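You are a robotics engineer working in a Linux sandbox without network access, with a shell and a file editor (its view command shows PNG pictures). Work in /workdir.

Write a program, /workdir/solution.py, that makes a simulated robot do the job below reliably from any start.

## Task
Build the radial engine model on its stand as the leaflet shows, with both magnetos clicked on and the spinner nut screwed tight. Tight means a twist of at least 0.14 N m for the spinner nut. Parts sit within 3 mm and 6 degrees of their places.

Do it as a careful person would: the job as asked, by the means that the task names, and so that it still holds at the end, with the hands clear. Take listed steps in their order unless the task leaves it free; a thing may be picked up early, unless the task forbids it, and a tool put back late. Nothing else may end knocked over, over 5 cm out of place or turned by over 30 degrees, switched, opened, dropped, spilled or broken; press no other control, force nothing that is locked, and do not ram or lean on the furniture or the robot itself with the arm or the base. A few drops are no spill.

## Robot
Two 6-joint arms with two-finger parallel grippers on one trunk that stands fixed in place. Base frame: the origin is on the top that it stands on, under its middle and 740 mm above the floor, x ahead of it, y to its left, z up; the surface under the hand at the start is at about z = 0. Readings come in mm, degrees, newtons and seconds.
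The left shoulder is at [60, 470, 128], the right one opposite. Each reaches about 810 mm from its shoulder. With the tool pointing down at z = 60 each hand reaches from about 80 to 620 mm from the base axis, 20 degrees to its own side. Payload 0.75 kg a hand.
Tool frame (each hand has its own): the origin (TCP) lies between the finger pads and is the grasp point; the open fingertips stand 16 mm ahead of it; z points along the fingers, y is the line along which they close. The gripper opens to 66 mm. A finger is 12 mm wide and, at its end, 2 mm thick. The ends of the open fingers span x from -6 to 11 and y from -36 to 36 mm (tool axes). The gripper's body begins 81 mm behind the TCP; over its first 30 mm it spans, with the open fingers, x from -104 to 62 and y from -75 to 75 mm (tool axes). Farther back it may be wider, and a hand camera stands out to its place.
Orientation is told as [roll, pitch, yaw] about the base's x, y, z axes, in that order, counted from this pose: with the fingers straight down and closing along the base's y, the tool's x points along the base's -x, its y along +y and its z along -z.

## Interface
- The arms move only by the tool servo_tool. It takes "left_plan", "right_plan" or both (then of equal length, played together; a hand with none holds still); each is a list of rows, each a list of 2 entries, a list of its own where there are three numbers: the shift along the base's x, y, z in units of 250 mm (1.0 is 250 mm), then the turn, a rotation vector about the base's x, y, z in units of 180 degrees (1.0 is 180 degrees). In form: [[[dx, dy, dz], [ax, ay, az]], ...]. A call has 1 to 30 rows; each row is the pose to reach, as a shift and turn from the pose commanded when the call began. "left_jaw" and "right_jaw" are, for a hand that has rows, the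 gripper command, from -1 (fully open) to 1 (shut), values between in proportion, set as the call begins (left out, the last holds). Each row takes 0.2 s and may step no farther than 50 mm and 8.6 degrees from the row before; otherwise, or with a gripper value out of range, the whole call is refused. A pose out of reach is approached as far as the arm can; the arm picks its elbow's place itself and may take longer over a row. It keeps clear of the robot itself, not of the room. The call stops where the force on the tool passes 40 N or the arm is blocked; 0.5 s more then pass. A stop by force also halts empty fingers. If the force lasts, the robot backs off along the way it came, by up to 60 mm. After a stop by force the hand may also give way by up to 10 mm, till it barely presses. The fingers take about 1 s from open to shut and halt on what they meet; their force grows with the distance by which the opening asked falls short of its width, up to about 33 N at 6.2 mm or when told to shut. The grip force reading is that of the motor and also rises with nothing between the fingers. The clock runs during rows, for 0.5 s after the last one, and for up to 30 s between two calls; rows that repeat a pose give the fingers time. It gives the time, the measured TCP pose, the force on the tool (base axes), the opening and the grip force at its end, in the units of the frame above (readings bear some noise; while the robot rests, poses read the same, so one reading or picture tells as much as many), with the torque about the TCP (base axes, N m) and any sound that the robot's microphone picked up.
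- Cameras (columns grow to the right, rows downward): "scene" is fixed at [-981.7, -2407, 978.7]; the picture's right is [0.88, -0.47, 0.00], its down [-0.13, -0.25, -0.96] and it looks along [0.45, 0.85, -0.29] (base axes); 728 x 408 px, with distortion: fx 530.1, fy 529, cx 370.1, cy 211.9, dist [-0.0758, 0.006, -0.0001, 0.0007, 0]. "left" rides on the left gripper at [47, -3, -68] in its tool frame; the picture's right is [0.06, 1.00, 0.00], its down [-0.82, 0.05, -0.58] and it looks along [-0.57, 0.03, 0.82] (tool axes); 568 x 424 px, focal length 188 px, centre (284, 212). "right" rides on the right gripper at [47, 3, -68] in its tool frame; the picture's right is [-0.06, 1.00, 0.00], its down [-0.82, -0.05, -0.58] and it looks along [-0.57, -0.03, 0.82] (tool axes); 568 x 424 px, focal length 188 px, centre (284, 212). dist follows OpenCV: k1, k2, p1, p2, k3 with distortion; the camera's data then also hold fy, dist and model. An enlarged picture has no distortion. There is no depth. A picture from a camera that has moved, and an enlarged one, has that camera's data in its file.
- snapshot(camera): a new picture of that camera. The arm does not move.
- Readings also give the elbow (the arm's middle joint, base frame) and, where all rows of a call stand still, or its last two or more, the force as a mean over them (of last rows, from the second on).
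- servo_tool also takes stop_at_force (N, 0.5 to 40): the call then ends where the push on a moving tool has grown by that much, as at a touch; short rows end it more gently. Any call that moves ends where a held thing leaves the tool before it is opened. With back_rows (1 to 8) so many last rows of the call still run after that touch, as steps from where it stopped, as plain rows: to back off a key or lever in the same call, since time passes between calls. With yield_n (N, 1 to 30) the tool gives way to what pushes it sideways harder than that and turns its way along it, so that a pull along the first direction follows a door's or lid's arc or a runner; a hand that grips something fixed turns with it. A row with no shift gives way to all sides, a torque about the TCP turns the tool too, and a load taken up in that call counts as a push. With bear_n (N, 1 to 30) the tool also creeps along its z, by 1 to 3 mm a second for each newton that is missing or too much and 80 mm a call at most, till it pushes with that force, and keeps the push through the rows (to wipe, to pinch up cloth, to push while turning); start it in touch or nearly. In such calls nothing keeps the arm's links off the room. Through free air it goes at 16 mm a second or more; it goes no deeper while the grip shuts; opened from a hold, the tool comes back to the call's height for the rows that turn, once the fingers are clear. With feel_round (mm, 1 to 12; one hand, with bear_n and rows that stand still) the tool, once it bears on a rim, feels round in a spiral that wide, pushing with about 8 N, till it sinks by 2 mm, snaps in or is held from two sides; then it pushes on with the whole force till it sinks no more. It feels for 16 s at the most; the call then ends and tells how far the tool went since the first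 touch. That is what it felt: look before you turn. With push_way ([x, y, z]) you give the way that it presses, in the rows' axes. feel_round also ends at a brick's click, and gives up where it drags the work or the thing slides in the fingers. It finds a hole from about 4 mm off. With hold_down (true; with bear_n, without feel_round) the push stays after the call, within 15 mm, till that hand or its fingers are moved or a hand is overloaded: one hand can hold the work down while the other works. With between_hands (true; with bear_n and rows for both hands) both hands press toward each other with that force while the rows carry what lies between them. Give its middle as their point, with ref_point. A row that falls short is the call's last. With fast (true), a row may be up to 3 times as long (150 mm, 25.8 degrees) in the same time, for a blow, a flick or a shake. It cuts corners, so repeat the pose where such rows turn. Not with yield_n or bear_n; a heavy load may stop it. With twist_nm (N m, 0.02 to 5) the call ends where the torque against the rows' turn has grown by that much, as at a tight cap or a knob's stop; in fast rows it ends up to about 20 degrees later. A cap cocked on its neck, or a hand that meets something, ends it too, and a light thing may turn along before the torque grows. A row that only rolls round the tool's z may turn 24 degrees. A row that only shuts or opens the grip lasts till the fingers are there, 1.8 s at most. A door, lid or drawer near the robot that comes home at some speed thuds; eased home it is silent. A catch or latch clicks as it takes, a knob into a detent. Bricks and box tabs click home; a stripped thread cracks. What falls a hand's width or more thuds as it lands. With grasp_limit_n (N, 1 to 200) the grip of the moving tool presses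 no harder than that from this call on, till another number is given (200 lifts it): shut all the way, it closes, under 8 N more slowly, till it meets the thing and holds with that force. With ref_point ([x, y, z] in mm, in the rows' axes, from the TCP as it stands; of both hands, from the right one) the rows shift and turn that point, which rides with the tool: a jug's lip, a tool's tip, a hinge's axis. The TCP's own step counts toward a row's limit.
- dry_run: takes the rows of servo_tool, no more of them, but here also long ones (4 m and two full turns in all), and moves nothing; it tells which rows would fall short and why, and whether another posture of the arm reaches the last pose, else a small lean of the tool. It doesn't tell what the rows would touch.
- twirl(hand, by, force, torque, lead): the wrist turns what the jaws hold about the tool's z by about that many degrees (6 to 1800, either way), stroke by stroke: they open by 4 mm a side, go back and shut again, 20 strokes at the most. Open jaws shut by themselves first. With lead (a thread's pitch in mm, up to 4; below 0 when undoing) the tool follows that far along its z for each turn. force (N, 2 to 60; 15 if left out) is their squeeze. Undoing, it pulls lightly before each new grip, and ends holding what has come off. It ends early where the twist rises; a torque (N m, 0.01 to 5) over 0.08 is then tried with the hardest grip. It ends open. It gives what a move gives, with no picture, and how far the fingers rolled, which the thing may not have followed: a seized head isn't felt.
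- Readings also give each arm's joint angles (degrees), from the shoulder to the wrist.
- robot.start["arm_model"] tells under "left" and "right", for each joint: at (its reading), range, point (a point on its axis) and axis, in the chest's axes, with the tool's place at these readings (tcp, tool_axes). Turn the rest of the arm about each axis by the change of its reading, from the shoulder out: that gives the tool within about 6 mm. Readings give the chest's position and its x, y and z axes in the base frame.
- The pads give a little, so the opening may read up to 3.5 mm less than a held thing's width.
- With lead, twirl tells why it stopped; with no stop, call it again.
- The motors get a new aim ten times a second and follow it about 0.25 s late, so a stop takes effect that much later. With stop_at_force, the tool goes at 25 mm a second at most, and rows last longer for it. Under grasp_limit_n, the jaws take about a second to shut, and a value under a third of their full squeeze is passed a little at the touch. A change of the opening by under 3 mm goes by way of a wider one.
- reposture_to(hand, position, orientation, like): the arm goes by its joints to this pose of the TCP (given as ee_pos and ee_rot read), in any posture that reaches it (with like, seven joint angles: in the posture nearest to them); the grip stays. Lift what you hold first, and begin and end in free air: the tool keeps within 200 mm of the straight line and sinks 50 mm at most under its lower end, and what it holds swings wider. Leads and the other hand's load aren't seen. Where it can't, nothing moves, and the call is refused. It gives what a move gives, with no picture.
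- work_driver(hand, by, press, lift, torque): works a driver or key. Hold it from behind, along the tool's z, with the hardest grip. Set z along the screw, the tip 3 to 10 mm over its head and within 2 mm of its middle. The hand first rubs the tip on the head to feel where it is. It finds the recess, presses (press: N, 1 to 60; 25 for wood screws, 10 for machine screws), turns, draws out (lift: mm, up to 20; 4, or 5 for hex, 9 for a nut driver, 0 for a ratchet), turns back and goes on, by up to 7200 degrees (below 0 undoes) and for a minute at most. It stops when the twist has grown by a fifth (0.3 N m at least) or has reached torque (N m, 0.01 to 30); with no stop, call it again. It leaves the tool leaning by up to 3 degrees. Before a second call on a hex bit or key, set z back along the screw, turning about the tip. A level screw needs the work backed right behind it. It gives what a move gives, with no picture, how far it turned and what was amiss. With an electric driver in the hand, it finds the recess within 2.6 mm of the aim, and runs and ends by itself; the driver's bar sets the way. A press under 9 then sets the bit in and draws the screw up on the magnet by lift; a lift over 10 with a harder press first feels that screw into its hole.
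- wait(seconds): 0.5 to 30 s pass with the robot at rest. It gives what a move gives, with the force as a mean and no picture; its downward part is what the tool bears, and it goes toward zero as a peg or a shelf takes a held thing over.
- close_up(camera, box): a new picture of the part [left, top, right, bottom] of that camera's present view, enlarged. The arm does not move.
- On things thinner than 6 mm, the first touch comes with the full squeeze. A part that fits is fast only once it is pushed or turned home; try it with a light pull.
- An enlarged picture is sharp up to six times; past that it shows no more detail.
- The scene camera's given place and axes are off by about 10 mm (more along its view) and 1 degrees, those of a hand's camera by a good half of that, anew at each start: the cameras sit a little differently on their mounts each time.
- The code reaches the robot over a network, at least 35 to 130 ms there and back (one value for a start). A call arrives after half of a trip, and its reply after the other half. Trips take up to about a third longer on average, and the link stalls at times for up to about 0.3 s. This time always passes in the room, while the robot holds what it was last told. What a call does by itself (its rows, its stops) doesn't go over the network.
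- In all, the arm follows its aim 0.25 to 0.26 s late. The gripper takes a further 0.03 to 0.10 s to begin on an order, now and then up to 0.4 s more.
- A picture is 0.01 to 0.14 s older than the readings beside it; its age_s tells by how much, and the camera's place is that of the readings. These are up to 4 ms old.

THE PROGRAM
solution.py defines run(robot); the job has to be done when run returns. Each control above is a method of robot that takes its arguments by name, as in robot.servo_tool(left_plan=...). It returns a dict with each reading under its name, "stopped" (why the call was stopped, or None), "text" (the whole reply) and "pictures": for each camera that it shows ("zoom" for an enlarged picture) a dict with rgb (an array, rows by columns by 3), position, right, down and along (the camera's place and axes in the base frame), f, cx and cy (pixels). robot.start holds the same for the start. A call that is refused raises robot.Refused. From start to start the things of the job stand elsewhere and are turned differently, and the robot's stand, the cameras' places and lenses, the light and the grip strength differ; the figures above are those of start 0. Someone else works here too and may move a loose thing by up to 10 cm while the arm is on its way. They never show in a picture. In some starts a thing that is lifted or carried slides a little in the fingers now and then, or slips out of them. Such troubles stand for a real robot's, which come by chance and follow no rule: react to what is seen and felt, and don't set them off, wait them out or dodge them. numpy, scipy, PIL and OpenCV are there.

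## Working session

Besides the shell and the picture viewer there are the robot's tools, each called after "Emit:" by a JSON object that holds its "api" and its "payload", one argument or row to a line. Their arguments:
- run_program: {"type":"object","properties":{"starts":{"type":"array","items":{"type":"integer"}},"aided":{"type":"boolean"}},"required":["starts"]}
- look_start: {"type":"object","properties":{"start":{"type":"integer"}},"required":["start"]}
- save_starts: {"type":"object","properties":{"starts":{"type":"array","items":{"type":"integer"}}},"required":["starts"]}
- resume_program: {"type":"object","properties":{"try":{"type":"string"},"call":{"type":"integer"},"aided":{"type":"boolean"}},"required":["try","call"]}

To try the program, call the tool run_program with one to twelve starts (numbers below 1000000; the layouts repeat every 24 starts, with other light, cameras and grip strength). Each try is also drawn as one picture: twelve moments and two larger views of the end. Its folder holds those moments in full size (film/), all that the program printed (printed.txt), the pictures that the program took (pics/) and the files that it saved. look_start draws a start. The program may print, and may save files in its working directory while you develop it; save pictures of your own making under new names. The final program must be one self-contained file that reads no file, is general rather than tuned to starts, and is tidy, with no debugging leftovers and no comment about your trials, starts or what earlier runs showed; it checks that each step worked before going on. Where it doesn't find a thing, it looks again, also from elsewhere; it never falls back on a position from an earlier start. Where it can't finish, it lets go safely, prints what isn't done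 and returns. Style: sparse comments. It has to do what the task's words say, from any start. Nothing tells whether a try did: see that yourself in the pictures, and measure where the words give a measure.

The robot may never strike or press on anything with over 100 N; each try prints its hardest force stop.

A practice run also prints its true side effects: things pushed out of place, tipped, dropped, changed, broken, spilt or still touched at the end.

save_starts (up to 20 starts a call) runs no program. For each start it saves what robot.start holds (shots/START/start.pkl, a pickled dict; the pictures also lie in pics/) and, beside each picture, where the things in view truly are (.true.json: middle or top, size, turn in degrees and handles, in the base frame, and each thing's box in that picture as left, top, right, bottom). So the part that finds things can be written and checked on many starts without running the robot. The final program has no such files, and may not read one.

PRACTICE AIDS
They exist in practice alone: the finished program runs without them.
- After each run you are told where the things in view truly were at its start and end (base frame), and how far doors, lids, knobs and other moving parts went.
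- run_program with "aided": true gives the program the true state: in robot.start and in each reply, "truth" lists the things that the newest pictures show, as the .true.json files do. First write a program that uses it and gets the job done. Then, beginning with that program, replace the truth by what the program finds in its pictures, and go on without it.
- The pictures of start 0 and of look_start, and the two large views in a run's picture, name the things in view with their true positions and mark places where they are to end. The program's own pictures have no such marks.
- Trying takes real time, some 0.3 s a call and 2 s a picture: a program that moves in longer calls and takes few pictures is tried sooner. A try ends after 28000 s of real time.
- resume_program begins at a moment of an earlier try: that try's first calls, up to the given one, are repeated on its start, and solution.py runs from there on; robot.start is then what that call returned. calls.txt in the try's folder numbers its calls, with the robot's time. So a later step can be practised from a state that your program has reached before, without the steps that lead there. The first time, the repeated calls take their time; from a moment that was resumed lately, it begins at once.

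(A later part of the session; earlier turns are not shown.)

```bash
cd /workdir/dev && cat src/80_work.py
```

```text
# ---------------------------------------------------------------- handling

NUDGES = EYE, EYE, flat(0.8, 0, 1.5), flat(-0.8, 0, -1.5), flat(0.5, 1), flat(-0.5, -1)
PITCH = 1.25  # of the spinner nut's thread
ROUND_NUT = 43.0  # the opening at which the fingers turn freely round it
TIGHT, TIGHT_ENOUGH = 0.22, 0.17  # N m: the twist aimed at, and the least that will do where the fingers slip


def pick(bench, kind):
    """Takes up the handiest loose part of a kind; one that sits badly on the stand comes first."""
    sources = [thing for thing in bench.loose(kind) if thing.raised][:1] or bench.loose(kind)
    planner = Planner(bench, kind, sources[0] if len(sources) == 1 else None)
    plan = planner.onward(planner.ways, sources)
    arm, grip, thing, taken = plan.arm, plan.grip, plan.source, plan.taken
    note("PICK", kind.name, plan.cost, arm.name, grip.cost, thing.pose[:2, 3], "relay" * (plan.target.seat is None))  #dbg
    bench.snags[arm, grip, thing, taken] += 3
    tool = thing.pose @ kind.turns[taken] @ grip.tool
    bench.use(arm)
    if norm(tool[:2, 3] - arm.shoulder[:2]) < 200:
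        bench.travel(arm, parking(arm), grip.width + grip.spread)
        if not all(arm.allows(pose) for pose in (tool, *approach(thing, tool))):
            bench.snags[arm, grip, thing, taken] = np.inf
            raise Trouble(f"the {kind.name} lies too near the robot")
    bench.travel(arm, approach(thing, tool)[-1], grip.width + grip.spread)
    if thing.raised:
        see_stand(bench, arm)
    seen = locate_seated(bench, arm, thing) if thing.raised else see_lying(bench, arm, thing)
    if seen is None:
        bench.lose(thing)
        raise Trouble(f"the {kind.name} is not where it was")
    change, thing.pose = untwist(inv(thing.pose) @ seen), seen
    if norm(change[:3]) > 8 or abs(change[5]) > 8:
        bench.snags[arm, grip, thing, taken] -= 3
        return
    tool = seen @ kind.turns[taken] @ grip.tool
    way = approach(thing, tool)
    arm.glide(shift(z=12) @ way[0], rest=0)
    arm.settle(way[0], PAD, 0.075 * grip.spread)
    arm.glide(tool, step=5, start=way[0])
    miss = untwist(inv(tool) @ arm.pose())  #dbg
    if arm.pose()[2, 3] - tool[2, 3] > 5:
        arm.glide(*way)
        raise Trouble(f"the fingers did not get round the {kind.name}")
    arm.jaws(0)
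    note("  grasp", miss, untwist(inv(tool) @ arm.pose()), arm.gap, arm.reading("gripper_force"))  #dbg
    if not 0.7 * grip.width < arm.gap < grip.width + 4:
        arm.jaws(max(arm.gap, grip.width) + grip.spread)
        arm.glide(*way)
        if not thing.raised:
            bench.lose(thing)
        raise Trouble(f"the fingers did not shut on the {kind.name} as they should")
    hold = inv(arm.pose()) @ seen @ kind.turns[taken]
    hold[1, 3] = inv(grip.tool)[1, 3]
    arm.held, arm.grip, arm.hold = thing, grip, shift(*PAD) @ turn(x=grip.roll) @ shift(*-PAD) @ hold
    arm.misses = 0
    arm.glide(*way, rest=1)
    see_held(bench, arm)


def height_over(arm, goal):
    return arm.held.kind.height(arm.pose() @ arm.hold, goal)


def lower(arm, goal, start, end, step, **options):
    """Moves the held part from one height over its goal to another; gives the height it has got to."""
    start, end = (goal @ shift(z=z) @ inv(arm.hold) for z in (start, end))
    arm.glide(end, step=step, start=start, **options)
    note("  lower", (inv(goal) @ end @ arm.hold)[2, 3], untwist(inv(goal) @ arm.pose() @ arm.hold), arm.reading("force"), arm.gap)  #dbg
    return height_over(arm, goal)


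def wiggle(arm, goal, aim):
    """Frees a part that jams on the shaft by circling it a little; gives the height it has got to."""
    circles = [flat(1.2 * cosine, 1.2 * sine, 3 * cosine * sine, aim) for cosine, sine, _ in radial(range(0, 720, 45))]
    arm.play([arm.joints_for(goal @ step @ inv(arm.hold)) for step in circles + [shift(z=aim)] * 3])
    note("  wiggle", aim, untwist(inv(goal) @ arm.pose() @ arm.hold), arm.reading("force"))  #dbg
    return height_over(arm, goal)


def let_go(bench, arm, pose):
    """Opens the fingers as wide as there is room, and leaves the part at that pose."""
    thing, obstacles = arm.held, bench.obstacles(arm, [arm.held])
    gaps = arm.grip.width + np.array([22, 16, 11, RELEASE])
    rooms = np.array([clearance(arm.balls(arm.joints(), hand_balls(gap)), obstacles, 3) for gap in gaps])
    thing.pose, arm.held = pose, None
    arm.jaws(gaps[np.argmax(rooms > rooms[-1] - 0.3)])
    way = approach(thing, arm.pose())
    arm.glide(shift(z=8) @ arm.pose(), step=4, rest=0)
    arm.glide(*way, step=15)
    arm.anchor(0.5)


def set_down(bench, arm, goal):
    place = Thing(arm.held.kind, goal)
    bench.travel(arm, approach(place, goal @ inv(arm.hold))[-1])
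    see_held(bench, arm)
    arm.glide(approach(place, goal @ inv(arm.hold))[0], rest=0)
    lower(arm, goal, 18, -2, 3)
    let_go(bench, arm, goal)


def press_home(bench, arm, goal):
    """Presses ever harder on a magneto until it is heard to snap on."""
    depth = -3
    while "snap" not in bench.link.heard and depth > -26 and height_over(arm, goal) < 4:
        lower(arm, goal, depth, depth - 4, 3)
        depth -= 4
    if depth < -3:
        lower(arm, goal, depth, -3, 5, lead=0)
    return "snap" in bench.link.heard


def insert(bench, arm, goal):
    """Lowers the held part onto its seat; tells whether it got there."""
    kind = arm.held.kind
    height = aim = kind.entry + 5
    bottom = kind.rest - 3
    arm.settle(goal @ shift(z=aim) @ inv(arm.hold), moved(arm.hold, kind.key), 0.35)
    bench.link.heard = ""
    while aim > bottom and height < aim + 6:
        start, aim = aim, aim - 15 if aim > bottom + 20 else bottom
        height = lower(arm, goal, start, aim, 2.5 if start > kind.entry else 4)
        if kind.on_shaft and aim + 6 < height < kind.entry - 5:
            height = wiggle(arm, goal, aim)
    if kind is MAGNETO:
        return press_home(bench, arm, goal)
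    for _ in range(3):
        see_held(bench, arm, goal)
        off = untwist(inv(goal) @ arm.pose() @ arm.hold)
        note("  down", kind.name, height_over(arm, goal), off)  #dbg
        if height_over(arm, goal) > kind.rest + (4 if kind is CYLINDER else 2.5):
            return False
        if not kind.period or (abs(off[5]) < 2 and norm(off[3:5]) < 5):
            if kind is IGNITION:  # so that the opening fingers do not sink onto its tube
                lower(arm, goal, bottom, 0, 3, lead=0)
            return kind is not SPINNER or start_thread(arm, goal)
        lower(arm, goal, kind.rest + 2, bottom, 2)
    return False


def spin(arm, seat, hold, start, end):
    """Turns the hand about the shaft, from one angle and height to another."""
    steps = np.linspace(start, end, int(abs(end[0] - start[0]) / 6.5) + 2)[1:]
    return arm.play([arm.joints_for(seat @ flat(0, 0, *step) @ inv(hold)) for step in steps])


def start_thread(arm, goal):
    """Gives the spinner nut its first stroke; false if a light pull then shows that it is still loose."""
    yaw = -sweep(arm, goal @ shift(z=SPINNER.rest + 6), arm.hold, -1)
    turned, height = goal @ turn(z=yaw), SPINNER.rest + PITCH * yaw / 360
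    if spin(arm, goal, arm.hold, (0, SPINNER.rest - 3), (yaw, height - 2)):
        before = height_over(arm, turned)
        if lower(arm, turned, height - 2, height + 6, 2) > before + 3.5:
            spin(arm, goal, arm.hold, (yaw, height + 6), (0, 20))
            return False
        lower(arm, turned, height + 6, height, 3, lead=0)
        arm.jaws(ROUND_NUT)
        spin(arm, goal, arm.hold, (yaw, height), (0, height + 3))
    return True


def mount(bench, arm, place, turned):
    """Puts the held part on its seat. It stays in the hand if the stand has been moved or the part has slid."""
    thing, kind, seat, planned = arm.held, place.kind, place.seat @ turned, arm.hold
    over = place.pose @ turned @ shift(z=kind.over) @ inv(arm.hold)
    if not kind.on_shaft:
        rise, back = max(150 - seat[2, 3] - kind.over, 0), -radial(arm.heading(over[:3, 3]))
        lookout = bench.first_clear(arm, (shift(*(far * back + rise * UP)) @ over for far in (0, 30, 60, 90) if rise))
        bench.travel(arm, over if lookout is None else lookout)
        if norm((see_stand(bench, arm) @ seat - place.pose)[:2, 3]) > 5:
            return
    bench.travel(arm, over)
    while True:
        arm.glide(bench.stand @ seat @ shift(z=kind.entry + 18) @ inv(planned), step=7)
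        see_held(bench, arm)
        goal = see_stand(bench, arm) @ seat
        if arm.misses == len(NUDGES):
            raise Trouble(f"the {kind.name} does not go onto its seat")
        if norm((goal - place.pose)[:2, 3]) > 8 or tilt_of(inv(planned) @ arm.hold) > 7:
            return
        if insert(bench, arm, goal @ NUDGES[arm.misses]):
            break
        arm.misses += 1
    thing.seat = place.seat
    let_go(bench, arm, bench.stand @ seat @ shift(z=6 * (kind is SPINNER)))
    if kind not in (MAGNETO, SPINNER):
        check_seated(bench, arm, thing)


def check_seated(bench, arm, thing):
    doubts = []
    for seen in itertools.islice(sightings(bench, arm, thing), 2):
        off = inv(thing.pose) @ seen
        askew = tilt_of(off) > 5 or (thing.kind.period and abs(yaw_of(off)) > 4)
        if norm(off[:2, 3]) < 2.6 and off[2, 3] < 3 and not askew:
            return
        doubts.append(seen)
    if not doubts:
        bench.lose(thing)
        raise Trouble(f"the {thing.kind.name} is not on the stand")
    thing.pose, thing.seat = doubts[0], None
    raise Trouble(f"the {thing.kind.name} does not sit right")


def deliver(bench, arm):
    """Mounts the held part, or lays it where it can be taken better."""
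    kind, direct = arm.held.kind, arm.misses < len(NUDGES)
    plan = Planner(bench, kind, arm.held).onward([(arm, Grip(inv(arm.hold), arm.grip.width))], [], direct)
    note("DELIVER", plan.cost, plan.target.pose[:3, 3])  #dbg
    if plan.target.seat is None:
        set_down(bench, arm, plan.target.pose @ kind.turns[plan.given])
    else:
        mount(bench, arm, plan.target, kind.turns[plan.given])


def work_on(bench, kind, done, steps):
    """Takes up and delivers parts of a kind, from whatever state the last step has left, until done."""
    last = Trouble(f"the {kind.name} could not be mounted")
    while bench.holder() or not done():
        if not steps:
            raise last
        steps -= 1
        checkpoint(bench)  #dbg
        try:
            if bench.holder():
                check_held(bench, bench.holder())
                deliver(bench, bench.holder())
                continue
            search(bench, kind)
            if bench.loose(kind):
                pick(bench, kind)
            else:
                last, steps = Trouble(f"no {kind.name} was found"), 0
        except Trouble as trouble:
            note("TROUBLE", trouble)  #dbg
            last = trouble


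def add_part(bench, kind):
    free = len(bench.free_seats(kind))
    work_on(bench, kind, lambda: len(bench.free_seats(kind)) < free, 16)


def make_room(bench):
    """Lays the propeller aside if it lies so near the stand that the cylinders would bar the way to it."""
    def clear():
        return all(norm((thing.pose - bench.stand)[:2, 3]) > 142 for thing in bench.loose(PROPELLER))

    with contextlib.suppress(Trouble):
        work_on(bench, PROPELLER, clear, 3)


def screw(arm, seat, grip, height):
    """Turns the spinner nut down from that height, stroke by stroke, until it is tight."""
    hold, yaw, turned, twists = inv(grip.tool), 0, 0, [0] * 4

    def turn_by(angle, sink=0.0):
        nonlocal yaw, height
        start, yaw, height = (yaw, height), yaw + angle, max(height - sink, 0)
        if not spin(arm, seat, hold, start, (yaw, height)):
            raise Trouble("the hand was stopped while it turned the spinner nut")
        note("  turn", angle, height, untwist(inv(seat @ turn(z=yaw)) @ arm.pose() @ hold), arm.reading("wrist_torque"), arm.gap)  #dbg
        if arm.gap < 0.7 * grip.width:
            raise Trouble("the fingers have slipped off the spinner nut")
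        return arm.reading("wrist_torque")[2]

    def tight():
        return np.mean(twists[-2:]) > TIGHT or np.mean(twists[-5:]) > TIGHT_ENOUGH

    friction = np.mean([turn_by(-10) for _ in range(6)])
    while not tight():
        if turned > 360 * (SPINNER.rest + 3) / PITCH:
            raise Trouble("the spinner nut does not come tight")
        arm.anchor(0.5)
        turn_by(sweep(arm, seat @ flat(0, 0, yaw, height), hold, 1))
        arm.jaws(0)
        room = max(sweep(arm, seat @ flat(0, 0, yaw, height), hold, -1), 5)
        while room and not tight():
            angle = min(room, 100 if height > 2.5 else 12 if max(twists[-2:]) < 0.4 * TIGHT else 6)
            twists.append(turn_by(-angle, PITCH * angle / 360) - friction)
            room, turned = room - angle, turned + angle
        arm.jaws(ROUND_NUT)
    note("TIGHT", friction, np.array(twists[-10:]), turned)  #dbg
    turn_by(-yaw, -3)


def tighten(bench):
    checkpoint(bench)  #dbg
    nut = next(thing for thing in bench.things if thing.kind is SPINNER)
    planner = Planner(bench, SPINNER, nut)
    plan = planner.easiest(planner.ways, [], [Thing(SPINNER, bench.stand @ nut.seat, nut.seat)])
    if not plan.arm:
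        raise Trouble("the spinner nut is out of reach")
    arm, grip, turned = bench.use(plan.arm), plan.grip, nut.seat @ SPINNER.turns[plan.given]
    bench.travel(arm, bench.stand @ turned @ shift(z=35) @ grip.tool, ROUND_NUT)
    seat = see_stand(bench, arm) @ turned
    height = nut_height(bench, arm, nut)
    ready = seat @ shift(z=height + 12) @ grip.tool
    if norm((arm.pose() - ready)[:3, 3]) > 35:
        bench.travel(arm, shift(z=23) @ ready, ROUND_NUT)
    arm.glide(ready, rest=0)
    arm.settle(ready, PAD, 0.5)
    arm.glide(shift(z=-12) @ ready, step=4, start=ready)
    try:
        screw(arm, seat, grip, height)
    finally:
        arm.held, arm.grip = nut, grip
        let_go(bench, arm, bench.stand @ nut.seat)
    if nut_height(bench, arm, nut) > 2.8:
        raise Trouble("the spinner nut is not screwed home")


def nut_height(bench, arm, nut):
    for seen in sightings(bench, arm, nut):
        return np.clip(seen[2, 3] - nut.seat[2, 3], 0, SPINNER.rest)
    bench.lose(nut)
    raise Trouble("the spinner nut is not on the shaft")


def build(bench):
    for kind in KINDS:
        while bench.free_seats(kind):
            if kind is CYLINDER:
                make_room(bench)
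            add_part(bench, kind)
    tighten(bench)


def prepare(bench):
    calibrate(bench)
    survey(bench)


def persist(step, bench):
    for tries_left in (3, 2, 1, 0):
        try:
            return step(bench)
        except Trouble as trouble:
            note("TROUBLE", trouble)  #dbg
            if not tries_left:
                raise


def withdraw(bench):
    """Lays down whatever a hand still holds, and takes the hands clear."""
    for arm in bench.arms:
        check_held(bench, arm)
        if arm.held:
            kind, way = arm.held.kind, (arm, Grip(inv(arm.hold), arm.grip.width))
            plan = Planner(bench, kind, arm.held).easiest([way], [], sum(free_places(bench, kind, [arm.held]), []))
            if plan.target is None:
                raise Trouble(f"there is no place to lay the {kind.name} down")
            set_down(bench, arm, plan.target.pose @ kind.turns[plan.given])
        bench.park(arm)


def run(robot):
    bench = Bench(robot)
    try:
        persist(prepare, bench)
        persist(build, bench)
    except Trouble as trouble:
        missing = [f"mounting the {kind.name}" for kind in KINDS if bench.stand is None or bench.free_seats(kind)]
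        print(f"Stopped: {trouble}. Not done: {', '.join([*missing, 'tightening the spinner nut'])}.")
    try:
        persist(withdraw, bench)
    except Trouble as trouble:
        print(f"The hands are not clear: {trouble}.")
```

```bash
cd /workdir/dev && cat src/10_geom.py src/20_shape.py src/25_parts.py src/27_kinds.py
```

```text
"""Builds the radial engine model on its stand, in the leaflet's order.

Lengths are in mm and angles in degrees; a pose is a 4 x 4 matrix in the base frame.
"""
import collections
import contextlib
import functools
import itertools

import cv2
import numpy as np
from numpy.linalg import inv, norm
from scipy.optimize import least_squares
from scipy.sparse.csgraph import dijkstra
from scipy.spatial import ConvexHull
from scipy.spatial.transform import Rotation

EYE = np.eye(4)
UP = np.array([0.0, 0.0, 1.0])


class Trouble(Exception):
    """A step did not work out."""


# ---------------------------------------------------------------- geometry

def shift(x=0.0, y=0.0, z=0.0):
    pose = np.eye(4)
    pose[:3, 3] = x, y, z
    return pose


def turn(x=0.0, y=0.0, z=0.0):
    pose = np.eye(4)
    pose[:3, :3] = cv2.Rodrigues(np.radians([x, y, z]))[0]
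    return pose


def twist(v):
    return shift(*v[:3]) @ turn(*v[3:])


def untwist(pose):
    return np.r_[pose[:3, 3], Rotation.from_matrix(pose[:3, :3]).as_rotvec(degrees=True)]


def flat(x, y, yaw=0.0, z=0.0):
    return shift(x, y, z) @ turn(z=yaw)


def moved(pose, points):
    return np.asarray(points, float) @ pose[:3, :3].T + pose[:3, 3]


def yaw_of(pose):
    return np.degrees(np.arctan2(pose[1, 0], pose[0, 0]))


def tilt_of(pose):
    return np.degrees(np.arccos(np.clip(pose[2, 2], -1, 1)))


def wrap(angle, period=360.0):
    return (angle + period / 2) % period - period / 2


def unit(v):
    return v / np.maximum(norm(v, axis=-1, keepdims=True), 1e-9)


def radial(degrees):
    a = np.radians(degrees)
    return np.stack([np.cos(a), np.sin(a), 0 * a], -1)


def around(n):
    return (np.arange(n) + 0.5) * 360 / n


def pointing(yaw, lean=0.0):
    """Tool orientation: fingers down, camera looking along yaw, tips leaning that way."""
    return turn(z=yaw) @ turn(y=180 - lean)


# ---------------------------------------------------------------- shapes

class Shape:
    """The visible edges of a rigid thing, and convex solids that fill it."""

    def __init__(self):
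        self.points, self.tangents = np.zeros((0, 3)), np.zeros((0, 3))
        self.flanks, self.bends, self.tubes, self.solids = [], [], [], []
        self.corners = np.zeros((0, 3))

    def curve(self, points, tangents, at=EYE):
        self.points = np.vstack([self.points, moved(at, points)])
        self.tangents = np.vstack([self.tangents, tangents @ at[:3, :3].T])

    def circle(self, r, z, n, at=EYE):
        self.curve(r * radial(around(n)) + z * UP, radial(around(n) + 90), at)

    def line(self, a, b, n, at=EYE):
        self.curve(np.linspace(a, b, n + 2)[1:-1], np.tile(unit(np.subtract(b, a)), (n, 1)), at)

    def solid(self, corners, at=EYE):
        corners = moved(at, corners)
        middle = (corners.min(0) + corners.max(0)) / 2
        planes = np.unique(ConvexHull(corners).equations.round(5), axis=0)
        self.solids.append((planes, middle, norm(corners - middle, axis=1).max()))
        self.enclose(corners)

    def enclose(self, corners):
        self.corners = np.vstack([self.corners, corners])
        self.middle = (self.corners.min(0) + self.corners.max(0)) / 2
        self.size = norm(self.corners - self.middle, axis=1).max()

    def box(self, xs, ys, zs, edges=(0, 0, 0), at=EYE):
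        """A block; edges gives the number of samples along its edges in x, y and z."""
        corners = list(itertools.product(xs, ys, zs))
        for a, b in itertools.combinations(corners, 2):
            differ = np.flatnonzero(np.not_equal(a, b))
            if len(differ) == 1 and edges[differ[0]]:
                self.line(a, b, edges[differ[0]], at)
        self.solid(corners, at)

    def lathe(self, profile, rims=(), flanks=(), at=EYE):
        """A turned body; rims and flanks give the number of edge samples along its profile."""
        for (r, z), n in zip(profile, rims):
            if n:
                self.circle(r, z, n, at)
        for a, b, n in zip(profile, profile[1:], flanks):
            if n:
                self.flanks.append((a, b, (np.arange(n)[:, None] + 0.5) / n, at, inv(at)))
        self.solid(np.vstack([r * radial(around(24)) + z * UP for r, z in profile]), at)

    def dome(self, profile, rims, flanks):
        """A turned body with a rounded profile, whose bends show only where they are its outline."""
        self.lathe(profile, rims, flanks)
        self.bends.append((np.array([r * radial(around(36)) + z * UP for r, z in profile]), radial(around(36) + 90)))

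    def torus(self, radius, r, n):
        self.tubes.append((radius * radial(around(n)) + r * UP, radial(around(n) + 90), r))
        section = np.array([(radius + r * c, 0, r + r * s) for c, s, _ in radial(around(8))])
        for angle in around(18):
            self.solid(np.vstack([section, moved(turn(z=20), section)]), turn(z=angle))

    def add(self, shape, at=EYE):
        self.curve(shape.points, shape.tangents, at)
        self.flanks += [(a, b, steps, at @ place, inv(at @ place)) for a, b, steps, place, _ in shape.flanks]
        self.bends += [(moved(at, rings), along @ at[:3, :3].T) for rings, along in shape.bends]
        self.tubes += [(moved(at, core), along @ at[:3, :3].T, r) for core, along, r in shape.tubes]
        self.solids += [(planes @ inv(at), moved(at, middle), size) for planes, middle, size in shape.solids]
        self.enclose(moved(at, shape.corners))

    def outline(self, eye):
        """Edge points and their tangents as seen from eye, hidden ones included."""
        points, tangents = [self.points], [self.tangents]
        for (r0, z0), (r1, z1), steps, at, back in self.flanks:
            x, y, z = moved(back, eye)
            cosine = (r0 + (r1 - r0) * (z - z0) / (z1 - z0)) / (np.hypot(x, y) + 1e-9)
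            for sign in (-1, 1):
                angle = np.arctan2(y, x) + sign * np.arccos(np.clip(cosine, -1, 1))
                out = radial(np.degrees(angle)) * (abs(cosine) < 1)
                a, b = moved(at, [r0 * out + z0 * UP, r1 * out + z1 * UP])
                points.append(a + steps * (b - a))
                tangents.append(np.tile(unit(b - a), (len(steps), 1)))
        for rings, along in self.bends:
            facing = (np.cross(along, rings[1:] - rings[:-1]) * (eye - rings[1:])).sum(2) > 0
            ring, k = np.nonzero(facing[1:] != facing[:-1])
            points.append(rings[ring + 1, k])
            tangents.append(along[k])
        for core, along, r in self.tubes:
            sight = eye - core
            sight -= along * (sight * along).sum(1, keepdims=True)
            sine = np.minimum(r / norm(sight, axis=1, keepdims=True), 1)
            side = np.sqrt(1 - sine ** 2) * np.cross(unit(sight), along)
            for sign in (-1, 1):
                points.append(core + r * (sine * unit(sight) + sign * side))
                tangents.append(along)
        return np.vstack(points), np.vstack(tangents)

    def hides(self, points, eye, margin=-0.15):
        hidden = np.zeros(len(points), bool)
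        rays = unit(points - eye)
        for planes, middle, size in self.solids:
            to = middle - eye
            near = ~hidden & (to @ to - (rays @ to) ** 2 < (size + 2) ** 2)
            if near.any():
                a = points[near] @ planes[:, :3].T + planes[:, 3] - margin
                b = planes[:, :3] @ eye + planes[:, 3] - margin
                cut = a / (a - b + 1e-12)
                crossed = np.where(a > 0, cut, 0).max(1) < np.where(b > 0, cut, 1).min(1)
                hidden[near] = crossed & ~((a > 0) & (b > 0)).any(1)
        return hidden

    def distance(self, centres, radii, most):
        """Roughly how near the balls come, capped at most; negative inside."""
        near = norm(centres - self.middle, axis=1) - radii < self.size + most
        centres, radii = centres[near], radii[near]
        for planes, middle, size in self.solids if len(radii) else ():
            near = ((centres - middle) ** 2).sum(1) < (size + radii + max(most, 0)) ** 2
            if near.any():
                most = min(most, ((centres[near] @ planes[:, :3].T + planes[:, 3]).max(1) - radii[near]).min())
        return most

def finger_shape(gap):
    shape = Shape()
    corners = np.array([(9.3, 0.2, 16), (-0.8, -0.1, 15), (-27, 7, -56), (19.5, 27.5, -41), (22, 5.5, -44),
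                        (23, 29, -52), (22, 29, -80), (22, 7, -80), (-25, 29, -58), (-25, 7, -80)])
    for sign in (-1, 1):
        shape.solid((corners + [0, gap / 2, 0]) * [1, sign, 1])
    return shape


def stand_shape():
    shape = Shape()
    shape.lathe([(90, 0), (90, 18.2), (87.2, 21.6)], (70, 70, 70), (2,))
    shape.lathe([(71.3, 21.6), (71.3, 25.5), (69.2, 27.5)], (60, 0, 60))
    shape.lathe([(42, 35.9), (42, 40.4)], (45, 45), (1,))
    shape.lathe([(17.5, 40.4), (17.5, 51)], (0, 30))
    shape.lathe([(3.85, 51), (3.85, 136.5), (3, 137.7)], (0, 0, 10), (20,))
    for sign in (-1, 1):
        shape.lathe([(2, 51), (2, 55)], (6,), (2,), shift(11.5 * sign))
    top = [(22.8, 0, 50.9), (41.35, 6.66, 50.9), (41.35, -6.66, 50.9)]
    foot = np.array([(19, 0, 40.4), (40.6, 7.9, 40.4), (40.6, -7.9, 40.4)])
    for k in range(9):
        shape.lathe([(2.33, 40.4), (2.33, 47)], (), (2,), turn(z=90 + 40 * k) @ shift(31))
        wedge = turn(z=110 + 40 * k)
        for i in range(3):
            shape.line(top[i], top[i - 1], 4, wedge)
            shape.line(foot[i], foot[i] + 7 * UP, 2, wedge)
        shape.solid(np.vstack([top, foot, foot + 7 * UP]), wedge)
    return shape


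def stand_marks():
    """What tells the stand's front: the two key pins and the plaque."""
    shape = Shape()
    for sign in (-1, 1):
        shape.lathe([(2, 51), (2, 55)], (10,), (3,), shift(11.5 * sign))
        end = 90.8 * radial(-90 + 22 * sign)
        shape.line(end + 3.5 * UP, end + 15.5 * UP, 6)
    angles = np.linspace(-110, -70, 8)
    for z in (3.5, 15.5):
        shape.curve(90.8 * radial(angles) + z * UP, radial(angles + 90))
    return shape


def leaflet_shape():
    shape = Shape()
    board = shift(z=2) @ turn(y=29.8)
    corners = [(0, -211.4, 0), (0, 211.4, 0), (0, 211.4, 301.6), (0, -211.4, 301.6)]
    for i in range(4):
        shape.line(corners[i], corners[i - 1], 25, board)
    shape.solid(np.vstack([moved(board, corners), list(itertools.product((0, 195), (-211.4, 211.4), (0,)))]))
    return shape


def exhaust_shape():
    shape = Shape()
    shape.torus(77.9, 5.8, 70)
    return shape


def cylinder_shape():
    shape = Shape()
    shape.box((-37, -15.3), (-5.87, 5.87), (6.8, 16.5), (10, 8, 3))
    shape.circle(2.68, 16.5, 16, shift(-28.2))
    shape.lathe([(12.3, -14.24), (12.3, 9.3)], (30,), (8,), shift(z=11.7) @ turn(y=90))
    shape.box((9.3, 27.84), (-13.24, 13.24), (0, 24.1), (5, 6, 5))
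    for ys in ((3.2, 11.87), (-11.87, -3.2)):
        shape.box((27.84, 36), ys, (6.9, 24.5), (2, 2, 3))
    shape.box((4, 32), (-7, 7), (24, 26))
    return shape


def crankcase_marks():
    shape = Shape()
    for sign in (-1, 1):
        shape.lathe([(2.47, 15.9), (2.47, 21), (1, 22.3)], (12,), (5,), shift(28.95 * sign))
    for angle in around(6):
        shape.circle(1.35, 16.8, 7, shift(*36.45 * radial(angle)))
    return shape


def crankcase_shape():
    shape = crankcase_marks()
    shape.lathe([(41.9, 0), (41.9, 12.3), (38.9, 15.9)], (50, 50, 50), (2,))
    shape.lathe([(16.95, 15.9), (16.95, 29.8)], (24, 36), (3,))
    shape.circle(4.24, 29.8, 14)
    return shape


def ignition_marks():
    shape = Shape()
    for ys in ((44.56, 57.24), (-57.24, -44.56)):
        shape.box((-6.44, 6.44), ys, (0, 19.1), (4, 4, 4))
    return shape


def ignition_shape():
    shape = ignition_marks()
    shape.torus(46.7, 3.44, 80)
    return shape


def magneto_shape():
    shape = Shape()
    shape.dome([(8, 0), (8, 16.5), (5.5, 20.8)], (30, 0, 20), (8, 2))
    return shape


def gear_shape():
    shape = Shape()
    shape.lathe([(18.5, 0), (18.5, 7), (17.03, 15), (11.42, 21.7)], (36, 0, 0, 30), (3, 3, 3))
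    shape.circle(4.24, 21.7, 16)
    return shape


def spacer_shape():
    shape = Shape()
    shape.lathe([(8.95, 0), (8.95, 11.9)], (30, 30), (5,))
    for z in (0, 11.9):
        shape.circle(4.26, z, 18)
    return shape


def propeller_shape():
    shape = Shape()
    shape.lathe([(13.9, 0), (13.9, 13.9)], (30, 36), (3,))
    shape.circle(4.1, 13.9, 16)
    edge = np.array([(15, 7.45, 1.0), (35, 9.76, 3.9), (60, 11.6, 3.3), (83, 9.5, 1.85), (95, 2.95, 0.64)])
    for blade in (shift(z=7), flat(0, 0, 180, 7)):
        for side in (edge, edge * [1, -1, -1]):
            for a, b in zip(side, side[1:]):
                shape.line(a, b, 5, blade)
        shape.solid(np.vstack([edge, edge * [1, -1, -1]]), blade)
    return shape


def spinner_shape():
    shape = Shape()
    shape.dome([(13.5, 0), (13.55, 10), (12.64, 16), (9.68, 22), (5.2, 27), (2, 28.15)], (36,), (4, 3, 3, 3, 2))
    return shape


STAND, STAND_MARKS, LEAFLET = stand_shape(), stand_marks(), leaflet_shape()


# Colours, as ranges of log(red / blue), of the tint from green to purple, and of the log brightness over the ground.
BLACK = (-0.12, 0.25), (-0.04, 0.05), (-9, -0.4)
GREY = (-0.12, 0.2), (-0.02, 0.04), (-0.45, 9)
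BLUE = (-0.45, -0.16), (-0.07, 0.02), (-0.4, 9)
BRASS = (0.6, 1.6), (-0.5, -0.2), (-9, 9)
COPPER = (0.58, 1.4), (-0.17, 0.02), (-9, 9)
BROWN = (0.35, 0.8), (0.03, 0.13), (-9, 0)
RED = (0.8, 2.0), (0.28, 0.8), (-9, 9)

PAD = np.array([4.0, 0.0, 11.0])  # where the fingers press, in tool axes


class Grip:
    """The tool's pose in a part's axes, the part's width there, and how much another grip is preferred.

    spread is how much wider than the part the fingers open to take it, roll how far they tip it as they shut.
    """

    def __init__(self, tool, width, cost=0.0, spread=12.0, roll=0.0):
        self.tool, self.width, self.cost, self.spread, self.roll = tool, width, cost, spread, roll


class Kind:
    """A kind of part.

    seats are its places on the stand. It is lowered onto one from the height over, first meets the stand
    at the height entry and is let go at the height rest. spots are points on it with their colours, period
    is the turn after which it looks the same (0 if it is round), marks are the edges that tell how a nearly
    round part is turned, and key is the mouth of its hole.
    """

    def __init__(self, name, shape, seats, heights, grips, spots, period=0, marks=None, key=(0, 0, 0)):
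        self.name, self.shape, self.seats = name, shape, seats
        self.over, self.entry, self.rest = heights
        self.grips, self.spots, self.period, self.marks, self.key = grips, spots, period, marks, key
        self.turns = [turn(z=yaw) for yaw in range(0, 360, period or 15)]
        cells = np.unique(shape.corners // 6, axis=0, return_index=True)[1]
        points = np.vstack([shape.corners[cells], shape.points[::5], [solid[1] for solid in shape.solids]])
        self.balls = np.c_[points, np.ones(len(points))]
        self.on_shaft = self.entry > 15

    def height(self, pose, seat):
        return (moved(inv(seat) @ pose, self.key) - self.key)[2]


class Thing:
    """A part at a pose, with its seat on the stand if it is mounted there."""

    def __init__(self, kind, pose, seat=None):
        self.kind, self.pose, self.seat = kind, pose, seat

    @property
    def raised(self):
        return self.pose[2, 3] > 18


def grips(x, y, tips, width, yaws, leans=(-30, -20, -10, 0, 10, 20, 28, 36), rolls=(0,), cost=0.0):
    """Ways to hold a part at x, y with the fingertips at that height on it."""
    heights = [tips + 5 * abs(sine) + (15.6 - PAD[2]) * cosine for cosine, sine, _ in radial(leans)]
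    return [Grip(shift(x, y, z + abs(roll) / 12) @ pointing(yaw, lean) @ turn(x=roll) @ shift(*-PAD), width,
                 cost + (lean / 18) ** 2 + abs(roll) / 3 + (12 - spread) / 2, spread, roll)
            for yaw in yaws for roll in rolls for lean, z in zip(leans, heights) for spread in (12, 7)]


def dots(colour, r, z, n):
    return [(colour, point) for point in r * radial(around(n)) + z * UP]


EXHAUST = Kind("exhaust ring", exhaust_shape(), [shift(z=21.8)], (134, 8, 7.5),
               grips(77.9, 0, 2.2, 12, (90, -90)), dots(BROWN, 78, 6, 8))
CYLINDER = Kind("cylinder", cylinder_shape(), [turn(z=90 + 40 * k) @ shift(59.2, 0, 33.9) for k in range(9)],
                (45, 11, 0),
                grips(17, 0, 9, 26.5, (180,)) + grips(17, 0, 9, 26.5, (0,), cost=2)
                + grips(-27, 0, 7, 12, (0, 180), (-20, 0, 20), range(-36, 37, 12), cost=6),
                [(BLACK, (-9, 0, 14)), (BLACK, (-1, 0, 14)), (GREY, (-22, 0, 14)), (GREY, (-33, 0, 14)),
                 (GREY, (18, 7, 18)), (GREY, (18, -7, 18))], 360, key=(-28.2, 0, 7))
CRANKCASE = Kind("front crankcase", crankcase_shape(), [shift(z=51.4)], (104, 86, 0),
                 grips(0, 0, 18.5, 34, range(-45, 46, 15)), dots(BLUE, 32, 14, 6) + dots(BLUE, 10, 28, 2),
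                 180, crankcase_marks())
IGNITION = Kind("ignition ring", ignition_shape(), [shift(z=59.4)], (96, 8, 0),
                grips(0, 52, 10.5, 13, (90, -90)) + grips(0, 51, 11.5, 13, (0, 180), cost=0.5),
                dots(COPPER, 46.7, 3.5, 8) + dots(COPPER, 46.7, 3.5, 28), 180, ignition_marks())
MAGNETO = Kind("magneto", magneto_shape(), [shift(x, 0, 67.3) for x in (29, -29)], (40, 7, 0),
               grips(0, 0, 7, 16, (0,)), dots(RED, 4, 11, 4))
GEAR = Kind("gear housing", gear_shape(), [shift(z=81.4)], (74, 56, 0),
            grips(0, 0, 2.5, 37, (0,)), dots(GREY, 8, 21.7, 3) + dots(GREY, 13, 11, 4))
SPACER = Kind("brass spacer", spacer_shape(), [shift(z=103.4)], (52, 34, 0),
              grips(0, 0, 3, 18, (0,)), dots(BRASS, 5.5, 8, 4))
PROPELLER = Kind("propeller", propeller_shape(), [shift(z=115.4)], (40, 22, 0),
                 grips(0, 0, 4, 28, (-27, -14, 0, 14, 27), rolls=(-6, 0, 6))
                 + grips(0, 0, 4, 28, (-39, 39), rolls=(-12, -6, 0, 6, 12), cost=4),
                 [(COPPER, (x, 0, 7)) for x in (-30, 30, -52, 52, -74, 74)], 180)
SPINNER = Kind("spinner nut", spinner_shape(), [shift(z=129.4)], (27, 9, 7),
               grips(0, 0, 3.5, 27, (0,)), dots(GREY, 6, 16, 4))
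KINDS = EXHAUST, CYLINDER, CRANKCASE, IGNITION, MAGNETO, GEAR, SPACER, PROPELLER, SPINNER
```

```bash
cd /workdir/dev && cat src/30_view.py src/35_find.py
```

```text
# ---------------------------------------------------------------- seeing

class View:
    """A hand camera's picture with its pose and the fingers that stand in it."""

    def __init__(self, picture, arm, joints):
        self.rgb = picture["rgb"]  #dbg
        self.image = cv2.GaussianBlur(np.asarray(picture["rgb"], np.uint16) * 256, (0, 0), 0.8)
        self.size = np.array(self.image.shape[1::-1])
        self.ground = cv2.medianBlur((self.image[::8, ::8].mean(2) / 256).astype(np.uint8), 17)
        self.known_slopes = {}
        self.focal = picture["f"]
        self.centre = np.array([picture["cx"], picture["cy"]]) - 0.5
        self.arm, self.joints = arm, joints
        self.fingers = finger_shape(arm.gap)
        self.place()

    def place(self):
        self.tool = self.arm.true_pose(self.joints)
        self.pose = self.tool @ self.arm.mount()
        self.back = inv(self.pose)
        self.eye = self.pose[:3, 3]

    def pixels(self, points):
        local = moved(self.back, points)
        return self.focal * local[..., :2] / np.maximum(local[..., 2:], 1e-3) + self.centre

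    def rays(self, pixels):
        across = (np.asarray(pixels, float) - self.centre) / self.focal
        return np.concatenate([across, np.ones_like(across[..., :1])], -1) @ self.pose[:3, :3].T

    def tones(self, pixels):
        return sample(self.image, pixels) / 256

    def shows(self, points, others=(), border=3):
        pixels = self.pixels(points)
        seen = ((pixels > border) & (pixels < self.size - 1 - border)).all(1)
        for shape, pose in [(self.fingers, self.tool), *others]:
            back = inv(pose)
            seen[seen] = ~shape.hides(moved(back, points[seen]), moved(back, self.eye), 0.4)
        return seen

    def outline(self, shape, pose, others=()):
        """The visible edge points of a thing, their pixels and their normals in the picture."""
        eye = moved(inv(pose), self.eye)
        points, tangents = shape.outline(eye)
        if others is None:
            pixels = self.pixels(moved(pose, points))
            seen = ((pixels > 3) & (pixels < self.size - 4)).all(1)
        else:
            seen = self.shows(moved(pose, points), others)
            seen[seen] = ~shape.hides(points[seen], eye)
        self.seen = seen  #dbg
        points, tangents = points[seen], tangents[seen]
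        pixels = self.pixels(moved(pose, points))
        along = unit(self.pixels(moved(pose, points + 0.05 * tangents)) - pixels)
        return points, pixels, along[:, ::-1] * [1, -1]

    def edges_near(self, pixels, normals, reach):
        """The five likeliest edges across each point: their places along the normal, and strengths."""
        steps = np.arange(-int(reach) - 3, int(reach) + 4)
        across = pixels[:, None] + steps[:, None] * normals[:, None]
        along = (normals[:, ::-1] * [-1, 1])[:, None]
        profile = sum(self.tones(across + k * along) for k in range(-2, 3)) / 5
        slope = norm(profile[:, 2:] - profile[:, :-2], axis=2) / 2
        a, b, c = slope[:, :-2], slope[:, 1:-1], slope[:, 2:]
        peaks = np.where((b >= a) & (b > c), 8 * b / np.sqrt(profile[:, 2:-2].mean(2) + 4), 0)
        places = steps[2:-2] + np.clip(0.5 * (a - c) / np.minimum(a - 2 * b + c, -1e-6), -0.5, 0.5)
        best = np.argsort(-peaks * np.exp(-0.5 * (places / reach) ** 2), 1)[:, :5]
        peaks, places = np.take_along_axis(peaks, best, 1), np.take_along_axis(places, best, 1)
        strengths = peaks ** 2 / (peaks ** 2 + 16) * np.sqrt(peaks / 10)
        return places + (pixels * normals).sum(1, keepdims=True), strengths

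    def slopes(self, blur):
        """The edges at each pixel, packed into bytes: cosine and sine of twice their angle, and their strength."""
        if blur not in self.known_slopes:
            xx = xy = yy = 0
            for colour in cv2.split(self.image):
                tones = np.sqrt(cv2.GaussianBlur(colour.astype(np.float32) / 256, (0, 0), blur) + 4)
                gx, gy = (cv2.Sobel(tones, -1, *way, scale=2 * np.hypot(blur, 1.2)) for way in ((1, 0), (0, 1)))
                xx, xy, yy = xx + gx * gx, xy + gx * gy, yy + gy * gy
            self.known_slopes[blur] = np.dstack([(128.5 + 127 * part / (xx + yy + 25)).astype(np.uint8)
                                                 for part in (xx - yy, 2 * xy, xx + yy)])
        return self.known_slopes[blur]

    def match(self, shape, pose, others=()):
        """How well a thing's outline lies on edges, and on how many points."""
        _, pixels, normals = self.outline(shape, pose, others)
        return (edge_match(self.slopes(0.8), pixels[None], normals)[0] if len(pixels) else 0.0), len(pixels)

    def painted(self, colour, points):
        """How well the picture shows this colour at the points, from 0 to 1."""
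        pixels = self.pixels(points)[:, None]
        red, green, blue = np.log(self.tones(pixels)[:, 0] + 8).T
        ground = np.log(sample(self.ground, pixels / 8)[:, 0] + 8)
        hues = np.c_[red - blue, (red + blue) / 2 - green, (red + green + blue) / 3 - ground]
        low, high = np.transpose(colour)
        return np.exp(-0.5 * (((hues - np.clip(hues, low, high)) / [0.06, 0.02, 0.12]) ** 2).sum(1))


def sample(image, pixels):
    pixels = np.ascontiguousarray(np.clip(pixels, -9, 9999), np.float32)
    return np.concatenate([cv2.remap(image, pixels[k:k + 30000], None, cv2.INTER_LINEAR, None, cv2.BORDER_REPLICATE)
                           for k in range(0, len(pixels), 30000)], dtype=np.float32)


def edge_match(slopes, pixels, normals):
    """How well edges in the picture run along each row of outline pixels, 1 at best."""
    cosine, sine, strength = np.moveaxis((sample(slopes, pixels) - 128) / 127, -1, 0)
    nx, ny = normals.astype(np.float32).T
    agreement = (cosine * (nx * nx - ny * ny) + 2 * sine * nx * ny) / (strength + 1e-3)
    return (1.25 * (np.clip(agreement, 0, 1) ** 3 - 0.2) * strength).mean(-1)


class Fit:
    """Draws a thing's outline onto the edges in the views.

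    slack is how far the pose may plausibly be off, as shifts and turns in the axes of about.
    widths are the distances in pixels over which an edge attracts, from coarse to fine.
    """

    def __init__(self, views, shape, pose, slack, widths, others=(), about=None, expected=None):
        expected = pose if expected is None else expected
        about = shift(*expected[:3, 3]) if about is None else about
        prior = np.diag(1 / np.square(np.array(slack, float)))
        back = inv(about)
        for width in widths:
            found = []
            for view in views:
                points, pixels, normals = view.outline(shape, pose, others)
                if len(points):
                    found.append((view, points, normals, *view.edges_near(pixels, normals, 2.5 * width + 1)))
            for _ in range(5):
                stiffness, pull, weights = np.zeros((6, 6)), np.zeros(6), [np.zeros(1)]
                for view, points, normals, places, strengths in found:
                    world = moved(pose, points)
                    gaps = places - (view.pixels(world) * normals).sum(1, keepdims=True)
                    votes = strengths * np.exp(-0.5 * (gaps / width) ** 2)
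                    total = votes.sum(1)
                    local = moved(view.back, world)
                    depth = -(normals * local[:, :2]).sum(1) / local[:, 2]
                    rate = view.focal / local[:, 2:] * np.c_[normals, depth] @ (view.back @ about)[:3, :3]
                    rates = np.c_[rate, np.radians(np.cross(moved(back, world), rate))]
                    weights.append(total / (total + 0.3))
                    weighted = rates.T * weights[-1] / width ** 2
                    stiffness += weighted @ rates
                    pull += weighted @ ((votes * gaps).sum(1) / (total + 1e-9))
                pull += prior @ untwist(back @ expected @ inv(pose) @ about)
                pose = about @ twist(np.linalg.solve(stiffness + prior, pull)) @ back @ pose
        weights = np.concatenate(weights)
        self.pose, self.stiffness = pose, stiffness
        self.count = len(weights) - 1
        self.quality = weights.sum() / max(self.count, 12)


def slide(view, shape, pose, reach, others=(), scales=(1.0,), blur=2.5):
    """Slides an outline over the picture by up to reach pixels; gives the best match and its pose."""
    points, pixels, normals = view.outline(shape, pose, others)
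    if len(points) < 8:
        return -1.0, pose
    every = len(points) // 200 + 1
    middle = moved(pose, points).mean(0)
    anchor = view.pixels(middle)
    steps = np.mgrid[-reach:reach + 1:blur, -reach:reach + 1:blur].reshape(2, -1).T
    slopes = view.slopes(blur)
    scores = np.array([edge_match(slopes, anchor + scale * (pixels[::every] - anchor) + steps[:, None],
                                  normals[::every]) for scale in scales])
    i, k = np.unravel_index(scores.argmax(), scores.shape)
    there = view.eye + view.rays(anchor + steps[k]) * moved(view.back, middle)[2] / scales[i]
    return scores[i, k], shift(*(there - middle)) @ pose



# ---------------------------------------------------------------- finding

LYING = (8, 8, 1, 0.2, 0.2, 8)
SETTLED = (1.2, 1.2, 0.7, 0.2, 0.2, 1)
TABLE = np.mgrid[20:700:2.5, -480:700:2.5, 0:1].reshape(3, -1).T


def open_places(view, scenery):
    """The points of the table that a view shows steeply enough."""
    places = TABLE[unit(view.eye - TABLE)[:, 2] > 0.58]
    return places[view.shows(places + 12 * UP, scenery, 12)]


def guesses(view, kind, places):
    """Poses at which colours and edges in one view suggest this kind of part, with their scores."""
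    found, spots = [], kind.spots[:8]
    for yaw in np.arange(0, kind.period, 330 / kind.shape.size) if kind.period and not kind.marks else (0,):
        left, misses = places, np.zeros(len(places))
        for k, (colour, spot) in enumerate(spots):
            if len(left):
                misses += 1 - view.painted(colour, left + moved(turn(z=yaw), spot))
                keep = misses < 0.8 + 0.28 * (k + 1)
                left, misses = left[keep], misses[keep]
        cells = left // 70 @ [100, 1, 0]
        for cell in np.unique(cells):
            here = left[cells == cell]
            points, _, normals = view.outline(kind.shape, flat(*here.mean(0)[:2], yaw))
            if len(points) > 20:
                every = len(points) // 70 + 1
                pixels = view.pixels(here[:, None] + moved(turn(z=yaw), points[::every]))
                scores = edge_match(view.slopes(1.6), pixels, normals[::every])
                scores *= 1 - misses[cells == cell] / len(spots)
                found.append((scores.max(), flat(*here[scores.argmax(), :2], yaw)))
    return found


def best_turn(views, marks, body, pose, yaws, others=()):
    """The pose, turned about its axis so that its marks lie best on edges."""
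    poses, scores = [pose @ turn(z=yaw) for yaw in yaws], np.zeros(len(yaws))
    for view, (k, turned) in itertools.product(views, enumerate(poses)):
        points, pixels, normals = view.outline(marks, turned, others)
        shown = ~body.hides(points, moved(inv(turned), view.eye))
        if shown.any():
            scores[k] += shown.sum() * edge_match(view.slopes(0.8), pixels[None, shown], normals[shown])[0]
    return poses[scores.argmax()]


def fit_lying(views, kind, pose, others, widths):
    fit = Fit(views, kind.shape, pose, LYING, widths, others)
    if kind.marks:
        turned = best_turn(views, kind.marks, kind.shape, fit.pose, range(-90, 90, 3), others)
        pose = shift(z=pose[2, 3] - turned[2, 3]) @ turned
        fit = Fit(views, kind.shape, pose, LYING, widths, others)
    return fit.pose


def evidence(view, kind, pose, others):
    """How clearly a view shows the part at this pose, and how much of it is in sight."""
    match, count = view.match(kind.shape, pose, others)
    spots = moved(pose, [spot for _, spot in kind.spots])
    seen = view.shows(spots, others)
    paint = [view.painted((*colour[:2], (-9, 9)), spot[None])[0] for (colour, _), spot in zip(kind.spots, spots)]
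    return match * np.sqrt((paint @ seen + 0.5) / (seen.sum() + 0.5)), count


def overlap(kind, pose, shape, other):
    return shape.distance(moved(inv(other) @ pose, kind.balls[:, :3]), kind.balls[:, 3], 0) < -3.5


def find(kind, views, scenery, number):
    """The likeliest poses of parts of one kind on the table, best first, each with its evidence."""
    found = sorted((guess for view in views for guess in guesses(view, kind, open_places(view, scenery))),
                   key=lambda guess: -guess[0])
    tried, judged = [], []
    for _, pose in found:
        if len(tried) > 6 + 3 * number:
            break
        if any(norm(pose[:2, 3] - p[:2, 3]) < 9 and abs(wrap(yaw_of(pose) - yaw_of(p))) < 25 for p in tried):
            continue
        tried.append(pose)
        middle = moved(pose, kind.shape.middle)
        near = [view for view in views if view.shows(moved(pose, kind.balls[:, :3]), scenery).mean() > 0.6]
        near = sorted(near, key=lambda view: norm(view.eye - middle))[:3]
        if near:
            pose = fit_lying(near, kind, pose, scenery, (3, 2, 1.5))
            scores, counts = np.transpose([evidence(view, kind, Fit([view], kind.shape, pose, SETTLED, (1.5, 1),
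                                                                    scenery).pose, scenery) for view in near])
            weights = counts / norm([view.eye - middle for view in near], axis=1) ** 3 + 1e-12
            judged.append((np.average(scores, weights=weights), flat(*pose[:2, 3], yaw_of(pose))))
    kept = []
    for score, pose in sorted(judged, key=lambda guess: -guess[0]):
        if not any(overlap(kind, pose, *other) for other in scenery + [(kind.shape, p) for _, p in kept]):
            kept.append((score, pose))
    return kept


def lattice(reach, step):
    """Shifts in the x-y plane."""
    return np.mgrid[-reach:reach + 0.01:step, -reach:reach + 0.01:step, 0:1].reshape(3, -1).T


def hunt(view, shape, poses, steps, others):
    """Each pose, shifted by the step that lays its outline best on edges; the best of them first."""
    found = []
    for pose in poses:
        points, _, normals = view.outline(shape, pose, others)
        if len(points):
            every = len(points) // 200 + 1
            pixels = view.pixels(steps[:, None] + moved(pose, points[::every]))
            scores = edge_match(view.slopes(2.5), pixels, normals[::every])
            found.append((scores.max(), len(points), shift(*steps[scores.argmax()]) @ pose))
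    few = max((count for _, count, _ in found), default=0) / 4
    return [pose for _, _, pose in sorted(found, key=lambda guess: -guess[0] * guess[1] / (guess[1] + few))]


def pin_down(view, kind, expected, poses, steps, slack, others, seat, about=None):
    """The evidence for a part, and its pose: near the expected one, unless it shows far better near another.

    Poses sunk into the seat, if one is given, do not count.
    """
    def judge(pose, widths=(5, 3, 2, 1.5)):
        pose = Fit([view], kind.shape, pose, slack, widths, others, about).pose
        return *evidence(view, kind, pose, others), pose

    bar, _, pose = max(judge(expected), judge(expected, (2, 1.5)), key=lambda judged: judged[0])
    best = bar, pose
    for score, count, pose in map(judge, hunt(view, kind.shape, poses, steps, others)[:5] if bar < 0.55 else ()):
        worth = 0.9 * score - 3 / (count + 1) - 0.003 * norm(untwist(inv(expected) @ pose))
        if worth > bar and (seat is None or kind.height(pose, seat) > -2):
            bar, best = worth, (score, pose)
    return best


def find_leaflet(views):
    places = np.mgrid[430:660:4, -160:360:4, 0:1].reshape(3, -1).T
    scores = np.zeros(len(places))
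    for view, band in itertools.product(views, range(-2, 5)):
        here = places[:, 1] // 80 == band
        points, _, normals = view.outline(LEAFLET, shift(*places[here].mean(0)))
        if len(points):
            scores[here] += len(points) * edge_match(view.slopes(1.6), view.pixels(places[here, None] + points), normals)
    fit = Fit(views, LEAFLET, shift(*places[scores.argmax()]), LYING, (8, 5, 3, 2))
    note("leaflet", untwist(fit.pose), fit.quality)  #dbg
    return flat(*fit.pose[:2, 3], yaw_of(fit.pose))


def find_wall(views, nearest):
    """Where the table ends on the left: the first long edge beyond the arm's foot."""
    edge = Shape()
    edge.line((180, 0, 0), (660, 0, 0), 40)
    ys = np.arange(nearest - 10, nearest + 250, 2)
    matches, counts = np.moveaxis([[view.match(edge, shift(y=y)) for view in views] for y in ys], 2, 0)
    scores = (matches * counts).sum(1) / (counts.sum(1) + 10)
    note("wall", scores.max(), ys[scores > 0.75 * scores.max()])  #dbg
    return ys[np.argmax(scores > 0.75 * scores.max())]
```

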